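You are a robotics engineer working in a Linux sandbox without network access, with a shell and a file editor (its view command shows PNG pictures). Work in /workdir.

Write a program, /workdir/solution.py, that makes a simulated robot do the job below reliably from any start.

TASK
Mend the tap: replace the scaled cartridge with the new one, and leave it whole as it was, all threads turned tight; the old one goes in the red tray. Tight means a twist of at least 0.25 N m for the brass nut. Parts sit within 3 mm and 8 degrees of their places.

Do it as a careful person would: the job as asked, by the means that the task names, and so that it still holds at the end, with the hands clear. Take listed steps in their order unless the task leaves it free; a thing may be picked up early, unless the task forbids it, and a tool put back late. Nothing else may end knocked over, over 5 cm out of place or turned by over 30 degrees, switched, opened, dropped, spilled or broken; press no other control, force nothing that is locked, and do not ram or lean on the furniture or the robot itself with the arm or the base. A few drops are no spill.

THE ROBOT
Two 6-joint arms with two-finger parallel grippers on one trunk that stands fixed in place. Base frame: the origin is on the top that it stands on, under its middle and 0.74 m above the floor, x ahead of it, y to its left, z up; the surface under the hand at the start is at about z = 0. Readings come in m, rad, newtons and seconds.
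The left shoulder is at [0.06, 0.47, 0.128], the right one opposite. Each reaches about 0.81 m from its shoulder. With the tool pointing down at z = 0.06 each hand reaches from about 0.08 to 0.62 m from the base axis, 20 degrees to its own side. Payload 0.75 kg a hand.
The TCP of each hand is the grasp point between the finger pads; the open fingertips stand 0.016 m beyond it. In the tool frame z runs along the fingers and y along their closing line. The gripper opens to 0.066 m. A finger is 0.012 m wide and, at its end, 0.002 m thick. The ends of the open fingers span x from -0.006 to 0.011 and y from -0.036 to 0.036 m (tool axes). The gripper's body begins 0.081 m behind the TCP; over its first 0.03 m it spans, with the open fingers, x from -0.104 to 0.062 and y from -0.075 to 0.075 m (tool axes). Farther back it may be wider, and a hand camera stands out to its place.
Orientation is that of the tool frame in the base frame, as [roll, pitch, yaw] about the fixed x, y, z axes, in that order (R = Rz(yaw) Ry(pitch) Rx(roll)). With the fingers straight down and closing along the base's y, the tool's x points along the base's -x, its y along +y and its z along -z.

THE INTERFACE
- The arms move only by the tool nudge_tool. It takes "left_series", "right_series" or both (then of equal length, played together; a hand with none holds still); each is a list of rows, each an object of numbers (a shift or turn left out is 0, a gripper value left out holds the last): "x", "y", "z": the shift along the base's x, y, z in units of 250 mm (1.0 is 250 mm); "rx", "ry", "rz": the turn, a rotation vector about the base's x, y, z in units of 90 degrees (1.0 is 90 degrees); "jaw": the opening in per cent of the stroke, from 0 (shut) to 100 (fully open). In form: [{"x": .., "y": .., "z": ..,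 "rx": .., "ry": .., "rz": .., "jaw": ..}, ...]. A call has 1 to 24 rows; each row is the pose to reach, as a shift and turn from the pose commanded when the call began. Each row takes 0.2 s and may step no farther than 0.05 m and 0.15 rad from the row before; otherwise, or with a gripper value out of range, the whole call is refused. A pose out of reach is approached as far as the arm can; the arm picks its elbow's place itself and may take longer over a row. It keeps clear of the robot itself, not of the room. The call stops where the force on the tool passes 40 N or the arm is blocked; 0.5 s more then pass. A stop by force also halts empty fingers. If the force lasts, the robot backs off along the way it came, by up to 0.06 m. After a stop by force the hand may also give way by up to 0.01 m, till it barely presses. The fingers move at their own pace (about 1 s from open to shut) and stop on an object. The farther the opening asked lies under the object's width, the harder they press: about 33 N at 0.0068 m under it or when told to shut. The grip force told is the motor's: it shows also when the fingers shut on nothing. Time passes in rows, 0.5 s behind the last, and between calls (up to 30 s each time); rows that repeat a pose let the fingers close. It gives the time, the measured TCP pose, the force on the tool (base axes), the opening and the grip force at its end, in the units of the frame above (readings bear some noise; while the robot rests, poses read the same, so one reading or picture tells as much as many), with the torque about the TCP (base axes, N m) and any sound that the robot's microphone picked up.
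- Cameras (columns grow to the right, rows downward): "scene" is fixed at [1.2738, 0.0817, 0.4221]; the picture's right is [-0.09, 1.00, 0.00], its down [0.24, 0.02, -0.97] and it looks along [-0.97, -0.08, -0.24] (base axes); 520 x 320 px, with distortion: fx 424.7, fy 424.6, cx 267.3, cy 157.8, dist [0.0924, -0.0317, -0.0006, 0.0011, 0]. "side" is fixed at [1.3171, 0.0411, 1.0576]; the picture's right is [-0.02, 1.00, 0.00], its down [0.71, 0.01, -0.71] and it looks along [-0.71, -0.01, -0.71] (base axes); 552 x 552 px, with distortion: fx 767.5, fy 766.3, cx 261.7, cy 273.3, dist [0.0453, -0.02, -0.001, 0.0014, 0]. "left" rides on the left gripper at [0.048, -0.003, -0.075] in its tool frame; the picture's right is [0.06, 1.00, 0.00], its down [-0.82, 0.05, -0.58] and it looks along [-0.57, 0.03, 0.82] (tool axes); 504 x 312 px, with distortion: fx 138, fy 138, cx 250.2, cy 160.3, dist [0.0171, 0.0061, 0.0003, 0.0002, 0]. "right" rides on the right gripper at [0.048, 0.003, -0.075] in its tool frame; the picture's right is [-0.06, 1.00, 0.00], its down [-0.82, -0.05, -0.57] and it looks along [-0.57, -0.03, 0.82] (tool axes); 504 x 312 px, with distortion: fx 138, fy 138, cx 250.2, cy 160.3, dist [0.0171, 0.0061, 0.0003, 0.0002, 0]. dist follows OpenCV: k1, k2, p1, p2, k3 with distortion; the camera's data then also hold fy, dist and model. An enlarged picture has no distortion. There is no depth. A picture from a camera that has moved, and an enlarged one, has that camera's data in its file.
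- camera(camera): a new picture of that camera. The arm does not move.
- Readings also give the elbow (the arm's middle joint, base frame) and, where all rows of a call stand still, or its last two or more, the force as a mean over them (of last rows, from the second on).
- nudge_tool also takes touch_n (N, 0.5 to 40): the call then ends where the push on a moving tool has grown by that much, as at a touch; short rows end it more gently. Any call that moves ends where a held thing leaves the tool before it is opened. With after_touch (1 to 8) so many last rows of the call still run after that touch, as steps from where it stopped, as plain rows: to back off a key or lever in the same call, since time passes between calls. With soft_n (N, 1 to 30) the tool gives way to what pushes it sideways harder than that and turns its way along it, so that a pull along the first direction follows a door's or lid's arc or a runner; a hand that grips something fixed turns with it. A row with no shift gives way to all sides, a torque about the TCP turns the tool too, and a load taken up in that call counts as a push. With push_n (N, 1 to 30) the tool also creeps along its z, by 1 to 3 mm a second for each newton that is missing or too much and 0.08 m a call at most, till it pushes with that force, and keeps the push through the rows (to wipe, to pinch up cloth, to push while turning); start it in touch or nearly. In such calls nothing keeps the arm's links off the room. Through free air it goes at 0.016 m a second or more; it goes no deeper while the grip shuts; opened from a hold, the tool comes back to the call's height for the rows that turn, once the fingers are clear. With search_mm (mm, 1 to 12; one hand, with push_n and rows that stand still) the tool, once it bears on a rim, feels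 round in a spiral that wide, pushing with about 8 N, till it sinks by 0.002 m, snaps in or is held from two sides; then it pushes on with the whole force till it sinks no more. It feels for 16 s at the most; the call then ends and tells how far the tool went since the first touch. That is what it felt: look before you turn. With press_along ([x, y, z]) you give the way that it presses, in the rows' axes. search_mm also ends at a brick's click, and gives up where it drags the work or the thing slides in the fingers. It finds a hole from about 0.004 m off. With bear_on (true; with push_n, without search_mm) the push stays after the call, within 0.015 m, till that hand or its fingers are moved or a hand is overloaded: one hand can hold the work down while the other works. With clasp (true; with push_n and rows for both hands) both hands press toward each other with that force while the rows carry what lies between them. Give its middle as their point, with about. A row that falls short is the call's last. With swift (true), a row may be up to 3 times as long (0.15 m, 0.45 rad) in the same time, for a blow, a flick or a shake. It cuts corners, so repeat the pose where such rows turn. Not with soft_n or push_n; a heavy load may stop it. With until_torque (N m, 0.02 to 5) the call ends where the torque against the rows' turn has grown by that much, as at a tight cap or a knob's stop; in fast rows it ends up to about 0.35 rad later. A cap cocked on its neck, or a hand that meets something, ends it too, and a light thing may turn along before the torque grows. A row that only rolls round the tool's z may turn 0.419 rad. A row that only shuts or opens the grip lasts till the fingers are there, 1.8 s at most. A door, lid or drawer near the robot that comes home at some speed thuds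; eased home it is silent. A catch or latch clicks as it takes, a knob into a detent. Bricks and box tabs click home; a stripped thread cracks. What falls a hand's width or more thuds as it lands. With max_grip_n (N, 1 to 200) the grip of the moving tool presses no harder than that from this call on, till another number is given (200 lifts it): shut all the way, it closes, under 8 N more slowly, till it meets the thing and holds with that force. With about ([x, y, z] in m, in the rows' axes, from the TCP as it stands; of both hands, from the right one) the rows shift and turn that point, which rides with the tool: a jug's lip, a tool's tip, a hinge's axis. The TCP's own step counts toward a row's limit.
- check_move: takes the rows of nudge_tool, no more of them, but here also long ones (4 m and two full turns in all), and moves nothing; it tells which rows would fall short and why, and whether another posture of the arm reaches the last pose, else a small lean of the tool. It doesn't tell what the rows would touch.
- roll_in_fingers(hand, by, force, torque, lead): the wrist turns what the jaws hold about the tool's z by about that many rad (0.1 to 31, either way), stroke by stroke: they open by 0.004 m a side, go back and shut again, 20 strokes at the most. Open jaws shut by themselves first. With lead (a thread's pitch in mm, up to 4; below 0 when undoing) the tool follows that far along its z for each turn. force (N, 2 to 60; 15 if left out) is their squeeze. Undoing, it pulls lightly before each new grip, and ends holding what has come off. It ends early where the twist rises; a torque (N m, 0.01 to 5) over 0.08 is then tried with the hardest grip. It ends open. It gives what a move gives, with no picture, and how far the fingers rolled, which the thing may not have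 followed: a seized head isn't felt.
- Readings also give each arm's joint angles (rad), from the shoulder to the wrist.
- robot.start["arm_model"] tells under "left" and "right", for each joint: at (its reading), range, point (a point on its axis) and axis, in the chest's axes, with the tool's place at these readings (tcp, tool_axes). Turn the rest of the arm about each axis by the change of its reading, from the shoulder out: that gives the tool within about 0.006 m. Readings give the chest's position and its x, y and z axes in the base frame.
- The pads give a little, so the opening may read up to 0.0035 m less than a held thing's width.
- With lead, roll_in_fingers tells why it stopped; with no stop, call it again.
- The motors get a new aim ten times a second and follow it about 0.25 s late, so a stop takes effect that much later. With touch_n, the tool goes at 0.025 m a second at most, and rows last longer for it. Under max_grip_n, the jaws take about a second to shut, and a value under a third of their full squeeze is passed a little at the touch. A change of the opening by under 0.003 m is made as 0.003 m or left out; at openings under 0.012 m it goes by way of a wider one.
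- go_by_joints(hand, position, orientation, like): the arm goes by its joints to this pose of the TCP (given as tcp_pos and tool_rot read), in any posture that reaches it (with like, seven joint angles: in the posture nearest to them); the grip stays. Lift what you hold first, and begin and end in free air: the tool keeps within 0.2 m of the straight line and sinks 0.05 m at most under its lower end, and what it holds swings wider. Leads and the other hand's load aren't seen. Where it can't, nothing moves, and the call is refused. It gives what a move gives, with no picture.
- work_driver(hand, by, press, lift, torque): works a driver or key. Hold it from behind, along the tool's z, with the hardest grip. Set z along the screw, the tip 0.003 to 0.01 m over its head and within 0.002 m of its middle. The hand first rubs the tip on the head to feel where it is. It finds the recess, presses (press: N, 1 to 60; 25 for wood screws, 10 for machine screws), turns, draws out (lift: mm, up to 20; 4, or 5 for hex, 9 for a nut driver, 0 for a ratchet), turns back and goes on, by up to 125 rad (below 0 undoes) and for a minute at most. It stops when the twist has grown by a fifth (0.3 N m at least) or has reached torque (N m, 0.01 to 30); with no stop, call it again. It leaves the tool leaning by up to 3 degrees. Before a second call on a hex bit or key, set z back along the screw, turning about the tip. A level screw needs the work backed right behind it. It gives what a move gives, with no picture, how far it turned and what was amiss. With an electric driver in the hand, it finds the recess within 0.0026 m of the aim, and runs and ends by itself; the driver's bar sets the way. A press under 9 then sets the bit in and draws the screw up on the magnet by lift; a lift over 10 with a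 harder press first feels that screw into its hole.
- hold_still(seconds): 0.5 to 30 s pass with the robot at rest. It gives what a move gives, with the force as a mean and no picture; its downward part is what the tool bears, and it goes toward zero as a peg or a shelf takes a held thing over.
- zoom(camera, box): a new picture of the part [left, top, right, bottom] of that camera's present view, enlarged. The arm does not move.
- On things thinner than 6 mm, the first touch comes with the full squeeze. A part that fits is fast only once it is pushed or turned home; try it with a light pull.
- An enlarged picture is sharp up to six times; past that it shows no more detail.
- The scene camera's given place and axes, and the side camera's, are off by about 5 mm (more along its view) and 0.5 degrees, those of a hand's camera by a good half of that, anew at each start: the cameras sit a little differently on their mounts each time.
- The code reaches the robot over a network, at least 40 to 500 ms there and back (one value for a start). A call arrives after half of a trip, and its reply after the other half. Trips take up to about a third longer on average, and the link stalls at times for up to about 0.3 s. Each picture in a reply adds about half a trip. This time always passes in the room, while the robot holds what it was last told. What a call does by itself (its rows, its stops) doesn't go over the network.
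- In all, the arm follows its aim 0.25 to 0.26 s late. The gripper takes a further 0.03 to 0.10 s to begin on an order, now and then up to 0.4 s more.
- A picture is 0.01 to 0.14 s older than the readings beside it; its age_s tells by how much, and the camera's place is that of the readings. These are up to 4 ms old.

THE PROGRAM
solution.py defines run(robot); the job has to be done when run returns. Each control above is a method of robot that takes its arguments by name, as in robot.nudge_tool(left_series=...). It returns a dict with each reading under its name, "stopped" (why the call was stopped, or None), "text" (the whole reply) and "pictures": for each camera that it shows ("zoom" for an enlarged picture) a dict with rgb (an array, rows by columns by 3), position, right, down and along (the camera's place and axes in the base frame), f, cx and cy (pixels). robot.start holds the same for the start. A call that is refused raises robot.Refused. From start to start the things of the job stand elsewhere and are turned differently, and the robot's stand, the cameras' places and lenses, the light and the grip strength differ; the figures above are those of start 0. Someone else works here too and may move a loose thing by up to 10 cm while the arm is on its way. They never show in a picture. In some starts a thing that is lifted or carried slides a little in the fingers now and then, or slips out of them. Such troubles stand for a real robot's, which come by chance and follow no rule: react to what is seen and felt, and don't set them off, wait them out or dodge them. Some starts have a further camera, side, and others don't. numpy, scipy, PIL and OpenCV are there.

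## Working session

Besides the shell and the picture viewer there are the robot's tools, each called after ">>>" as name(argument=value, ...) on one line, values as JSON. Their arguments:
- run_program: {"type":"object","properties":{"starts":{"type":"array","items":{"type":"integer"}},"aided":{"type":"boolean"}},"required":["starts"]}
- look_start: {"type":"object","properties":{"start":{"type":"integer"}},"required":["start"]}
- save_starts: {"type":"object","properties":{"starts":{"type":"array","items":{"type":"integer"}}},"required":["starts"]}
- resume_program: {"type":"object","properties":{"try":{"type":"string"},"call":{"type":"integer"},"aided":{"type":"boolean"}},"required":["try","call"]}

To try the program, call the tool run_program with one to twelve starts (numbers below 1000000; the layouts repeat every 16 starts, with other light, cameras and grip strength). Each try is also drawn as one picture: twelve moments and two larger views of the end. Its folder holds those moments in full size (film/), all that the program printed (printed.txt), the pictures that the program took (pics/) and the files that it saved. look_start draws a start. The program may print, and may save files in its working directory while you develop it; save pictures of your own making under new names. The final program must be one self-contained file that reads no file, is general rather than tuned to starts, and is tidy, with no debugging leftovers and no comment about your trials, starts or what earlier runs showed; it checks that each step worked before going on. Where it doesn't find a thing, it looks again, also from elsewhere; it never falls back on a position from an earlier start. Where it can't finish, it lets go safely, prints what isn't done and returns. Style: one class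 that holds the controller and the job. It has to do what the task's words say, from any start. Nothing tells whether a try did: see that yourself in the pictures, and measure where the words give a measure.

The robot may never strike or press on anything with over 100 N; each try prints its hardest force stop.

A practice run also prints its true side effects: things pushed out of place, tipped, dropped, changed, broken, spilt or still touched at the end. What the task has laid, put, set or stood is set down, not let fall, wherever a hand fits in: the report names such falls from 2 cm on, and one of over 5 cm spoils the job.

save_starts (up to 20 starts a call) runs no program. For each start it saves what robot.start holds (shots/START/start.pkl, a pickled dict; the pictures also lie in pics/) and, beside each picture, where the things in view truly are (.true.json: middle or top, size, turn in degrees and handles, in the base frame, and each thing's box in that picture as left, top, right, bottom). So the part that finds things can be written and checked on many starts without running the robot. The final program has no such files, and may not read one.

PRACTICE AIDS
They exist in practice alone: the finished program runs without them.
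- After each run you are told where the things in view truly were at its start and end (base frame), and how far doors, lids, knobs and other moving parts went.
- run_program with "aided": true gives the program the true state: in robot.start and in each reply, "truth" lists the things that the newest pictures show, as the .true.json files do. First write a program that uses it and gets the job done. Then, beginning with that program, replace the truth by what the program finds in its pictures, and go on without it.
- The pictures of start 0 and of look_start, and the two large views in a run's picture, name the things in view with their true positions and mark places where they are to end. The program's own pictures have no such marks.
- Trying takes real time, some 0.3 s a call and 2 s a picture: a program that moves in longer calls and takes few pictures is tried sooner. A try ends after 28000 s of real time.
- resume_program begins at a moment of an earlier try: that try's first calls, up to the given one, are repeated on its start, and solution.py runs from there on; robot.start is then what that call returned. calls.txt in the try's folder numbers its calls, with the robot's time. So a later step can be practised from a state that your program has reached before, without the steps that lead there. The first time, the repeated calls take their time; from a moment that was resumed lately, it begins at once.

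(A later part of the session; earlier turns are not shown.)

View /workdir/v/a.png

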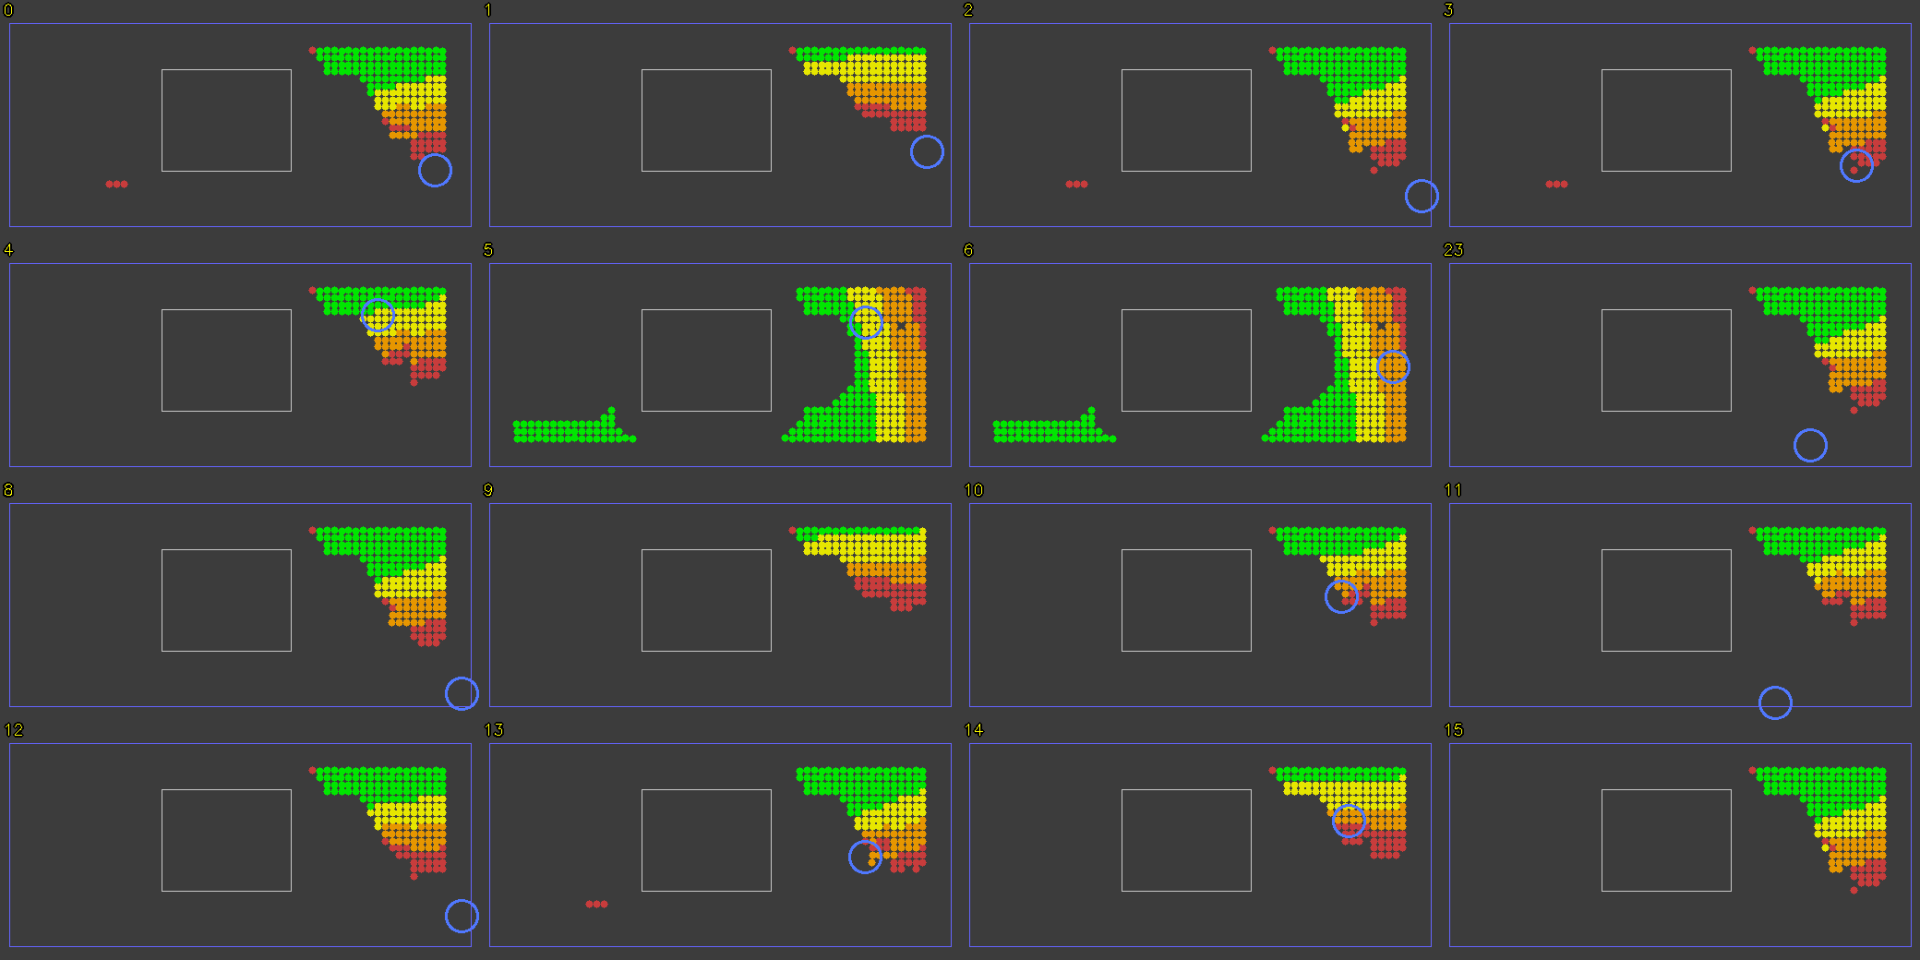

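```bash
cd /workdir; ls; ls dev runs | head -120; wc -l src/*; cat src/1_head.py src/2_vision.py
```

```text
build.sh
dev
grid.py
mont.py
pics
runs
shots
solution.py
src
start0
v
vw.py
dev:
__pycache__
base.py
core.py
edge.py
geo.py
h2.py
harness.py
ov.py
s1.py
s2.py
s3.py
s4.py
s5.py
s6.py
t1.py
t2.py
t3.py
t4.py
t5.py
t6.py
t7.py
tap.py

runs:
002_start0
004_start0
005_start0
005_start5
006_start0
007_start0
008_start21
008_start5
008_start6
009_start0
010_start0
011_start0
012_start0
013_start0
013_start5
014_start0
014_start1
014_start2
015_start0
016_start0
017_start0
018_start0
019_start0
020_start0
021_start0
022_start0
023_start0
024_start0
025_start0
  198 src/1_head.py
  263 src/2_vision.py
  253 src/3_arm.py
  140 src/4_plan.py
  227 src/5_see.py
  373 src/6_job.py
 1454 total
"""Mend the tap: lever, dome and nut off, scaled cartridge to the tray, new one in, all back on."""
from collections import namedtuple
from contextlib import suppress

import cv2
import numpy as np
from scipy.ndimage import gaussian_filter1d
from scipy.spatial.transform import Rotation

UP = np.array([0.0, 0.0, 1.0])
TURN = 2 * np.pi

# ---- The things of the job (m). The tap's frame is on its axis, with x along the spout. ----

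# Length, width, foot, top, edge radius, step between the points at which an edge is measured.
BOXES = {"mat": (0.5, 0.22, 0.0, 0.008, 0.001, 0.008),
         "plate": (0.14, 0.11, 0.008, 0.024, 0.0015, 0.004),
         "tray": (0.095, 0.1155, 0.008, 0.028, 0.0015, 0.005)}
MAT_TOP, TRAY_FLOOR, PLATE_TOP, NECK_TOP, STEM_TOP = 0.008, 0.012, 0.024, 0.1, 0.136
THREAD_START, THREAD_TURNS = 0.096, 2.6
# The leaflet's face leans back from its front edge, which its x runs along.
LEAFLET_WIDTH, LEAFLET_SLOPE = 0.42, np.array([0, 0.152, 0.265])

# A solid is a box with rounded upright edges: middle x, half x, half y, radius, foot, top.
TAP_SOLIDS = [(0, 0.07, 0.055, 0, 0, PLATE_TOP), (0, 0, 0, 0.029, 0, NECK_TOP), (0.063, 0.063, 0.018, 0, 0.045, 0.09)]
TRAY_SOLIDS = [(0, 0.0475, 0.058, 0, 0, 0.028)]

# A part's frame is at the middle of its foot. grip: where the pads take it; width: what the jaws
# then read; seat: its height on the tap; entry: what it must clear there; period: its symmetry.
Part = namedtuple("Part", "radius height grip width seat entry period solids")
CARTRIDGE = Part(0.0175, 0.062, 0.0545, 0.0077, 0.074, NECK_TOP, TURN / 4,
                 [(0, 0, 0, 0.0175, 0, 0.042), (0, 0, 0, 0.0065, 0, 0.062)])
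PARTS = {"lever": Part(0.023, 0.035, 0.013, 0.0453, 0.122, STEM_TOP, TURN,
                       [(0, 0, 0, 0.023, 0, 0.025), (0.0575, 0.0375, 0.011, 0, 0.012, 0.035)]),
         "dome": Part(0.028, 0.032, 0.016, 0.0552, 0.088, STEM_TOP, 0, [(0, 0, 0, 0.028, 0, 0.032)]),
         "nut": Part(0.025, 0.02, 0.0115, 0.0487, 0.092, STEM_TOP, 0, [(0, 0, 0, 0.025, 0, 0.02)]),
         "old cartridge": CARTRIDGE, "new cartridge": CARTRIDGE}
UPRIGHT, LYING = "upright", "lying"
# How far the hand may lean (rad) when it carries a part to the tap.
STEEPEST = {"lever": 0, "dome": 0.15, "nut": 0, "new cartridge": 0.45}
TIGHT = 0.4  # N m
SURE = 0.35  # the likeness from which a thing counts as seen

# ---- The robot ----

JAW, PAD, WRIST, UPPER_ARM, FOREARM = 0.066, 0.008, 0.2, 0.306, 0.3
ROLL_LIMIT = 2.85
# The corners of a finger as the hand's camera sees it; y counts from its pad.
FINGER = np.array([[0.008, -0.001, 0.017], [0.008, 0.004, 0.017], [0.014, 0.02, -0.03], [0.018, 0.045, -0.06],
                   [-0.06, 0.07, -0.1], [-0.06, -0.001, -0.1], [-0.008, -0.001, 0.017]])
STIFFNESS = np.array([43, 265, 227, 10, 37, 10.0])
# How far the command leads each joint (rad) while it goes back and while it goes on.
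SLACK = np.array([[-2.4, 0, -13, -2, -3, -4.5], [1.5, -3, 0.5, 2, 4, 4]]) / 1000
SLACK_PER_M = np.array([[0, -94, 0, 0, 0, 0], [0] * 6]) / 1000

# The state of the Kalman filter, as spreads at the start: joint offsets, errors of the cameras'
# mounts, places (x, y, yaw) of the boxes, and what is left over in a single picture.
SPREADS = {"left": [0.03, 0.02, 0.03, 0.06, 0.05, 0.02], "right": [0.03, 0.02, 0.03, 0.06, 0.05, 0.02],
           "left eye": [0.002] * 3 + [0.005] * 3, "right eye": [0.002] * 3 + [0.005] * 3,
           "scene": [0.005, 0.005, 0.01] + [0.008] * 3, "side": [0.005, 0.005, 0.01] + [0.008] * 3,
           "mat": [0.004, 0.004, 0.02], "plate": [0.004, 0.004, 0.02], "tray": [0.008, 0.008, 0.05],
           "jitter": [0.0004] * 3 + [0.001] * 3}
ENDS = np.cumsum([len(spread) for spread in SPREADS.values()])
AT = {name: slice(end - len(spread), end) for (name, spread), end in zip(SPREADS.items(), ENDS)}
STATES = ENDS[-1]


class Retry(Exception):
    """A step went amiss and may be begun again."""


class GiveUp(Exception):
    """The job can't be finished."""


# ---- Geometry. Poses are 4 x 4 matrices; most helpers also take stacks of them. ----

def length(v):
    return np.linalg.norm(v, axis=-1)


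def unit(v):
    return v / np.maximum(length(v), 1e-12)[..., None]


def dot(a, b):
    return (a * b).sum(-1)


def vector(*parts):
    return np.stack(np.broadcast_arrays(*parts), -1).astype(float)


def rot(v):
    v = np.asarray(v, float)
    if v.ndim == 1:
        return cv2.Rodrigues(v)[0]
    return Rotation.from_rotvec(v.reshape(-1, 3)).as_matrix().reshape(v.shape + (3,))


def pose(R=np.eye(3), p=(0, 0, 0)):
    T = np.zeros(np.broadcast_shapes(R.shape[:-2], np.shape(p)[:-1]) + (4, 4))
    T[..., :3, :3], T[..., :3, 3], T[..., 3, 3] = R, p, 1
    return T


def inv(T):
    R = np.swapaxes(T[..., :3, :3], -1, -2)
    return pose(R, -dot(R, T[..., None, :3, 3]))


def put(T, P):
    P = np.asarray(P, float)
    return P @ np.swapaxes(T[..., :3, :3], -1, -2) + (T[..., :3, 3] if P.ndim == 1 else T[..., None, :3, 3])


def flat(x, y, yaw, z=0.0):
    return pose(rot(vector(0, 0, yaw)), vector(x, y, z))


def yaw_of(T):
    return np.arctan2(T[..., 1, 0], T[..., 0, 0])


def nudged(T, x):
    """T shifted by x[:3] and turned about its own origin by x[3:], both in the base's axes."""
    return pose(rot(x[..., 3:]) @ T[..., :3, :3], T[..., :3, 3] + x[..., :3])


def lifted(T, by):
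    return pose(p=vector(0, 0, by)) @ T


def gap(A, B):
    """The nudge that takes A to B."""
    return np.r_[B[:3, 3] - A[:3, 3], Rotation.from_matrix(B[:3, :3] @ A[:3, :3].T).as_rotvec()]


def down(p, heading, lean=0.0):
    """The tool with its pads' middle at p, its fingers down and leaning toward the heading."""
    R = rot(vector(0, 0, heading)) @ rot(vector(0, -lean, 0)) @ np.diag([-1.0, 1.0, -1.0])
    return pose(R, p - PAD * R[..., 2])


def rigid(axes, p):
    u, _, vt = np.linalg.svd(np.array(axes, float).T)
    return pose(u @ vt, p)


def twists(T):
    """Shifts along and turns about the axes of T, as columns (shift at the origin, turn)."""
    R, p = T[:3, :3], T[:3, 3]
    return np.block([[R, np.cross(p, R.T).T], [np.zeros((3, 3)), R]])


def around(n):
    return np.arange(n) * TURN / n


def grid(*axes):
    return np.stack(np.meshgrid(*axes, indexing="ij"), -1).reshape(-1, len(axes)).astype(float)


def circle(r, z, n=24):
    return vector(r * np.cos(around(n)), r * np.sin(around(n)), z)


def outline(solid):
    """Points on the rims of a solid."""
    x, half_x, half_y, r, foot, top = solid
    if r:
        return np.vstack([circle(r, foot, 16), circle(r, top, 16)])
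    return grid(np.linspace(x - half_x, x + half_x, 6), [-half_y, half_y], [foot, top])


def distance(solid, P, overhang=False):
    """How far the points are outside a solid; what lies under it counts as inside, unless it may overhang."""
    x, half_x, half_y, r, foot, top = solid
    a, b = np.abs(P[..., 0] - x) - half_x, np.abs(P[..., 1]) - half_y
    side = np.hypot(a.clip(0), b.clip(0)) + np.maximum(a, b).clip(None, 0) - r
    end = np.maximum(foot - P[..., 2], P[..., 2] - top) if overhang else P[..., 2] - top
    return np.hypot(side.clip(0), end.clip(0)) + np.maximum(side, end).clip(None, 0)


def attitude_pose(part, attitude):
    """A part's pose over the floor under it. Lying, its top points along x."""
    if attitude == UPRIGHT:
        return np.eye(4)
    return pose(rot([0, np.pi / 2, 0]), [-min(part.height / 2, 0.02), 0, part.radius])


def hand_points(opening):
    """Points on the outside of the fingers, the gripper's body and the wrist, in the tool frame."""
    fingers = [grid([-0.007 - 0.18 * up, 0.007 + 0.18 * up], side * (opening / 2 + np.array([0, 0.003 + 0.55 * up])),
                    [0.016 - up]) for side in (-1, 1) for up in (0, 0.015, 0.03, 0.048, 0.066)]
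    rail = grid([-0.03, 0, 0.03], np.linspace(-0.075, 0.075, 7), [-0.081])
    cameras = grid([-0.104, -0.08, -0.055, 0.062], [-0.028, 0, 0.028], [-0.078])
    return np.vstack(fingers + [rail, cameras, grid([-0.104, 0.062], [-0.028, 0.028], [-0.13]), circle(0.045, -WRIST, 8)])


# ---- Pictures: dicts with rgb, the camera's pose T, its lens and what has been worked out. ----

def project(pic, P):
    Q = put(inv(pic["T"]), P)
    z = np.maximum(Q[..., 2], 1e-4)
    x, y = Q[..., 0] / z, Q[..., 1] / z
    if pic["dist"].any():
        k1, k2, p1, p2, k3 = pic["dist"]
        r = np.minimum(x * x + y * y, pic["field"])
        g = 1 + r * (k1 + r * (k2 + r * k3))
        x, y = x * g + 2 * p1 * x * y + p2 * (r + 2 * x * x), y * g + p1 * (r + 2 * y * y) + 2 * p2 * x * y
    return np.stack([x, y], -1) * pic["f"] + pic["c"]


def on_level(pic, uv, z):
    """Where the rays through these pixels meet the height z."""
    seen = (np.asarray(uv, float) - pic["c"]) / pic["f"]
    xy = cv2.undistortPoints(seen.reshape(-1, 1, 2), np.eye(3), pic["dist"]).reshape(-1, 2)
    way, eye = vector(*xy.T, 1) @ pic["T"][:3, :3].T, pic["T"][:3, 3]
    return eye + way * ((z - eye[2]) / way[:, 2].clip(None, -1e-3))[:, None]


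def sample(image, uv, how=cv2.INTER_LINEAR):
    uv = uv.astype(np.float32)
    return cv2.remap(image, uv[..., 0], uv[..., 1], how, borderMode=cv2.BORDER_REPLICATE)


def inside(pic, uv, margin=1):
    return ((uv > margin) & (uv < np.array(pic["rgb"].shape[1::-1]) - 1 - margin)).all(-1)


def paint(mask, pic, P):
    """Marks the hull of the points in the mask."""
    P = P[put(inv(pic["T"]), P)[:, 2] > 0.002]
    if len(P) > 2:
        cv2.fillConvexPoly(mask, cv2.convexHull(project(pic, P).clip(-3000, 3000).round().astype(np.int32)), 1)


def blueness(logs):
    return logs[..., 2] - logs[..., 0]


def redness(logs):
    return logs[..., 0] - logs[..., 1]


def ramp(value, none, full):
    return ((value - none) / (full - none)).clip(0, 1)


# ---- The edges of the mat, the tap's plate and the tray tell the cameras where they are. ----

def box_edges(name, eye):
    """Points on a box's outline as seen from the eye: place, direction, outward, radius, side."""
    long, wide, foot, top, r, step = BOXES[name]
    rows = []
    for side, out in enumerate(circle(1, 0, 4)):
        half, run = (wide / 2, long) if side % 2 else (long / 2, wide)
        along = np.cross(UP, out)
        z = foot + r if eye @ out > half else top - r
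        for s in np.linspace(0.01 - run / 2, run / 2 - 0.01, int(run / step)):
            rows.append(np.r_[out * (half - r) + along * s + z * UP, along, out, r, side])
    return np.array(rows)


def limb(E, T, eye):
    """Where the view grazes the rounded edges E of a box at T; their directions; outward."""
    P, along, out = put(T, E[:, :3]), E[:, 3:6] @ T[:3, :3].T, E[:, 6:9] @ T[:3, :3].T
    across = unit(np.cross(along, P - eye))
    across *= np.where(dot(across, out) < 0, -1, 1)[:, None]
    return P + across * E[:, 9:10], along, across


def edge_score(name, a, b):
    """How much the log colours a inside and b outside look like that box's edge."""
    brighter = (b - a).mean(-1)
    if name == "mat":
        return np.minimum(blueness(a - b) - 0.2, brighter) * (redness(b) < 0.3) * (blueness(a) > 0.25)
    if name == "plate":
        return (blueness(b - a) - 0.12) * (redness(a) < 0.15) * (brighter > -0.3) * (blueness(b) > 0.3)
    return (redness(a - b) - 0.3) * (redness(a) > 0.3)


def find_edges(pic, name, T, reach, mask):
    """Seeks the box's outline within reach pixels: the points found, their pixels and normals,
    and how many were in view."""
    E = box_edges(name, put(inv(T), pic["T"][:3, 3]))
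    P, along, across = limb(E, T, pic["T"][:3, 3])
    at = project(pic, P)
    along = unit(project(pic, P + 1e-4 * along) - at)
    normal = along[:, ::-1] * [1, -1]
    normal *= np.sign(dot(normal, project(pic, P + 1e-4 * across) - at))[:, None]
    s = np.arange(-reach - 4, reach + 4.01, 0.5)
    uv = at[:, None] + s[:, None] * normal[:, None]
    colour = sum(sample(pic["rgb"], uv + k * along[:, None]) for k in (-1, 0, 1)) / 3
    free = inside(pic, uv) & (put(inv(pic["T"]), P)[:, 2:] > 0.01) & (sample(mask, uv, cv2.INTER_NEAREST) == 0)
    free = free & np.roll(free, 5, 1) & np.roll(free, -5, 1) & (np.abs(s) <= reach)
    logs = gaussian_filter1d(np.log(colour + 12), 1.2, axis=1)
    score = edge_score(name, np.roll(logs, 5, 1), np.roll(logs, -5, 1)) * free * (1 - 0.5 * (s / reach) ** 2).clip(0)
    i, j = np.arange(len(E)), score.argmax(1)
    found = score[i, j] > 0.05
    j = j.clip(8, len(s) - 9)
    near = colour[i[:, None], j[:, None] + np.arange(-8, 9)]
    change = np.array([-1.0, 0, 1]) if name == "plate" else (near[:, -3:].mean(1) - near[:, :3].mean(1))[:, None]
    slope = gaussian_filter1d(dot(near, change), 1.3, axis=1, order=1, mode="nearest")
    k = slope[:, 1:-1].argmax(1) + 1
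    before, peak, after = slope[i, k - 1], slope[i, k], slope[i, k + 1]
    fine = (0.5 * (before - after) / np.minimum(before - 2 * peak + after, -1e-9)).clip(-1, 1)
    at = at + (s[j] + 0.5 * (k - 8 + fine))[:, None] * normal
    return E[found], at[found], normal[found], int(free[:, len(s) // 2].sum())


def edge_errors(pic, T, E, at, normal):
    """How far the outline lies from the edges found (pixels), and how that changes as the box moves."""
    P = limb(E, T, pic["T"][:3, 3])[0]
    expected = project(pic, P)
    rate = np.stack([dot(project(pic, P + 1e-5 * way) - expected, normal) / 1e-5 for way in np.eye(3)], 1)
    return dot(expected - at, normal), np.hstack([rate, np.cross(P, rate)])


# ---- Things are found by their looks: points on their edges and on their coloured faces. ----

EDGE, SKEW, BLUE, RED, BRASS, DARK, PALE = range(7)


def layers(pic, blur):
    """Per pixel: the direction of an edge (as a doubled angle) and how far it is of each colour."""
    if "layers" not in pic:
        logs = cv2.GaussianBlur(np.log(pic["rgb"] + 20), (0, 0), 0.8)
        dy, dx = np.gradient(logs, axis=(0, 1))
        xx, yy, xy = (cv2.GaussianBlur(dot(a, b), (0, 0), 0.7) for a, b in ((dx, dx), (dy, dy), (dx, dy)))
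        strength = xx + yy + 0.04 ** 2
        blue, red, light = blueness(logs), redness(logs), logs.mean(-1)
        pic["layers"] = {0: np.stack([
            (yy - xx) / strength, -2 * xy / strength, ramp(blue, 0.25, 0.5), ramp(red, 0.3, 0.6),
            ramp(-blue, 0.2, 0.5) * ramp(red, 0.55, 0.35), ramp(light, 4.1, 3.7),
            ramp(light, 4.3, 4.8) * ramp(np.abs(blue), 0.45, 0.25)], -1).astype(np.float32)}
    if blur not in pic["layers"]:
        pic["layers"][blur] = cv2.GaussianBlur(pic["layers"][0], (0, 0), blur)
    return pic["layers"][blur]


def marks(P, layer, weight, along=UP, faces=(UP, UP), radius=0.0):
    """Rows of a look: place, direction, the two faces that show it, radius of a round wall, layer
    and weight (below 0: anything but that colour)."""
    columns = [np.broadcast_to(v, P.shape) for v in (P, along, *faces)]
    return np.hstack(columns + [np.tile([radius, layer, weight / len(P)], (len(P), 1))])


def rim(r, z, weight, end=1, side=1, n=24):
    out = circle(1, 0, n)
    return marks(circle(r, z, n), EDGE, weight, np.cross(UP, out), (end * UP, side * out))


def wall(r, foot, top, weight):
    P, every_way = vector(0, 0, np.linspace(foot, top, 4)), (UP, -UP)
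    return np.vstack([marks(P, EDGE, weight / 2, UP, every_way, side * r) for side in (-1, 1)])


def ridge(a, b, weight, faces=(UP, UP), n=6):
    return marks(np.linspace(a, b, n), EDGE, weight, unit(np.subtract(b, a)), faces)


def face(layer, r, z, weight, end=1, n=12):
    return marks(circle(r, z, n), layer, weight, faces=(end * UP, end * UP))


def band(layer, r, z, weight, n=12):
    return marks(circle(r, z, n), layer, weight, faces=(circle(1, 0, n),) * 2)


def cartridge_look(body):
    rows = [rim(0.012, 0.042, 1), rim(0.0175, 0.034, 1), rim(0.0175, 0.004, 0.5, end=-1), wall(0.0175, 0.008, 0.032, 0.6),
            face(body, 0.015, 0.034, 0.4), band(body, 0.0175, 0.022, 0.6)]
    for out, along in zip(circle(1, 0, 4), np.roll(circle(1, 0, 4), -1, 0)):
        corner = 0.0045 * (out + along)
        rows += [ridge(corner + 0.045 * UP, corner + 0.058 * UP, 0.2, (out, along), 4),
                 ridge(0.0045 * out - 0.003 * along + 0.06 * UP, 0.0045 * out + 0.003 * along + 0.06 * UP, 0.2, (out, UP), 4)]
    return rows


def on_leaflet(*spots):
    """Points given by how far they lie along the leaflet (m) and up it (0 to 1)."""
    return np.array([[x + 0.004, -0.003, 0] + up * LEAFLET_SLOPE for x, up in spots])


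LOOKS = {name: np.vstack(rows) for name, rows in {
    "work place": [marks(grid([-0.22, -0.1, 0.1, 0.16, 0.25], [-0.1, -0.07, 0.09], [MAT_TOP]), BLUE, 1),
                   marks(grid(np.linspace(-0.22, 0.25, 8), [-0.135, 0.125], [0]), BLUE, -0.7),
                   marks(grid([-0.255, 0.285], [-0.09, 0, 0.08], [0]), BLUE, -0.4),
                   marks(grid([-0.21, -0.175, -0.14], [-0.02, 0.025, 0.07], [0.025]), RED, 1),
                   marks(grid([-0.055, 0.055], [-0.04, 0.04], [PLATE_TOP]), BLUE, -0.3)],
    "tray": [marks(grid([-0.04, 0, 0.04], [-0.05, 0, 0.05], [0.025]), RED, 1),
             marks(grid([-0.058, 0.058], [-0.05, 0, 0.05], [0.025]), RED, -0.3),
             marks(grid([-0.04, 0, 0.04], [-0.068, 0.068], [0.025]), RED, -0.3)],
    "leaflet": [marks(on_leaflet(*grid([0.062, 0.074], [0.14, 0.23, 0.32]), *grid([0.1, 0.14], [0.13, 0.33]), (-0.076, 0.17),
                                 (-0.04, 0.1), (-0.02, 0.085), (-0.06, 0.2), (-0.18, 0.615), (-0.15, 0.575)), DARK, 1),
                marks(on_leaflet(*grid(np.linspace(-0.13, 0.19, 6), [0.03, 0.95]), *grid([0.04, -0.09], [0.25, 0.33]),
                                 (0.17, 0.12), (0.17, 0.34), (-0.13, 0.72), (0.1, 0.7), (0, 0.7)), PALE, 1),
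                marks(on_leaflet((0.034, 0.71), (0.05, 0.68), (0.067, 0.71)), BRASS, 0.3),
                ridge(*on_leaflet((0.054, 0.13), (0.054, 0.33)), 0.2), ridge(*on_leaflet((-0.2, 1), (0.2, 1)), 0.2),
                ridge(*on_leaflet((0.06, 0.11), (0.145, 0.11)), 0.2), ridge(*on_leaflet((0.06, 0.352), (0.145, 0.352)), 0.2)],
    "lever": [rim(0.0205, 0.0245, 1), rim(0.023, 0.021, 0.5),
              ridge([0.028, 0.01, 0.027], [0.09, 0.01, 0.035], 0.5, n=10),
              ridge([0.028, -0.01, 0.027], [0.09, -0.01, 0.035], 0.5, n=10),
              ridge([0.095, -0.007, 0.035], [0.095, 0.007, 0.035], 0.2, n=4),
              marks(np.array([[0.009, 0.006, 0.025]]), RED, 0.2)],
    "dome": [rim(0.014, 0.032, 1), rim(0.028, 0.025, 1), wall(0.028, 0.003, 0.022, 0.3)],
    "nut": [rim(0.0128, 0.02, 1), rim(0.024, 0.02, 1), wall(0.025, 0.003, 0.017, 0.3), face(BRASS, 0.018, 0.02, 1)],
    "old cartridge": cartridge_look(BRASS),
    "new cartridge": cartridge_look(BLUE) + [face(PALE, 0.009, 0.042, 0.4), band(RED, 0.0175, 0.008, 0.3)],
}.items()}


def likeness(pic, look, poses, blur=0):
    """How well the picture shows a thing of that look at each pose: 0 for chance, 1 at best."""
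    if len(poses) > 1000:
        return np.concatenate([likeness(pic, look, part, blur) for part in np.array_split(poses, 8)])
    P, along, radius, layer, weight = look[:, :3], look[:, 3:6], look[:, 12:13], look[:, 13].astype(int), look[:, 14]
    view = P - put(inv(poses), pic["T"][:3, 3])[:, None]
    facing = (dot(view, look[:, 6:9]) < 0) | (dot(view, look[:, 9:12]) < 0)
    P = P + radius * unit(np.cross(along, view))
    uv = project(pic, put(poses, P))
    dx, dy = np.moveaxis(unit(project(pic, put(poses, P + 1e-4 * along)) - uv), -1, 0)
    seen = facing & inside(pic, uv)
    u, v = np.moveaxis(np.where(seen[..., None], uv + 0.5, 0).astype(int), -1, 0)
    seen &= pic["mask"][v, u] == 0
    maps = layers(pic, blur)
    value = maps[v, u, layer]
    value = np.where(layer == EDGE, value * (dx * dx - dy * dy) + maps[v, u, SKEW] * 2 * dx * dy, value)
    value, weight = np.where(weight < 0, 1 - value, value), np.abs(weight)
    return (seen * value) @ weight / np.maximum(seen @ weight, 0.8 * (facing @ weight) + 1e-9)


def rating(pics, look, poses, within):
    """The likeness over several pictures, blurred so that a pose may be off by about so much."""
    far = [np.median(length(poses[:, :3, 3] - pic["T"][:3, 3])) for pic in pics]
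    return np.mean([likeness(pic, look, poses, round(min(0.5 * within * pic["f"][0] / d, 8)))
                    for pic, d in zip(pics, far)], 0)


def polish(pics, look, place, x, spread, doubt=0.0):
    """Improves x, which place() makes a pose of, from a spread around it; doubt is what going as
    far as that spread costs. Gives the likeness and x."""
    random, first, cov = np.random.default_rng(0), x, np.diag(spread) ** 2
    for _ in range(9):
        tried = random.multivariate_normal(x, cov, 160)
        score = rating(pics, look, place(tried), np.sqrt(cov[0, 0])) - doubt * (length((tried - first) / spread) ** 2)
        best = tried[np.argsort(-score)[:16]]
        cov = 0.15 * cov + 0.85 * (best - x).T @ (best - x) / len(best)
        x = best.mean(0)
    return rating(pics, look, place(x[None]), 0)[0], x


def shortlist(pics, look, place, seeds, step, apart, count):
    """The best few of the seeds (x, y, yaw), which lie a step from each other, no two closer than apart."""
    score, best = rating(pics, look, place(seeds), step), []
    for _ in range(count):
        best.append(seeds[score.argmax()])
        score[(length(seeds[:, :2] - best[-1][:2]) < apart) & (np.cos(seeds[:, 2] - best[-1][2]) > 1 - 100 * apart)] = -1
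    return best
```

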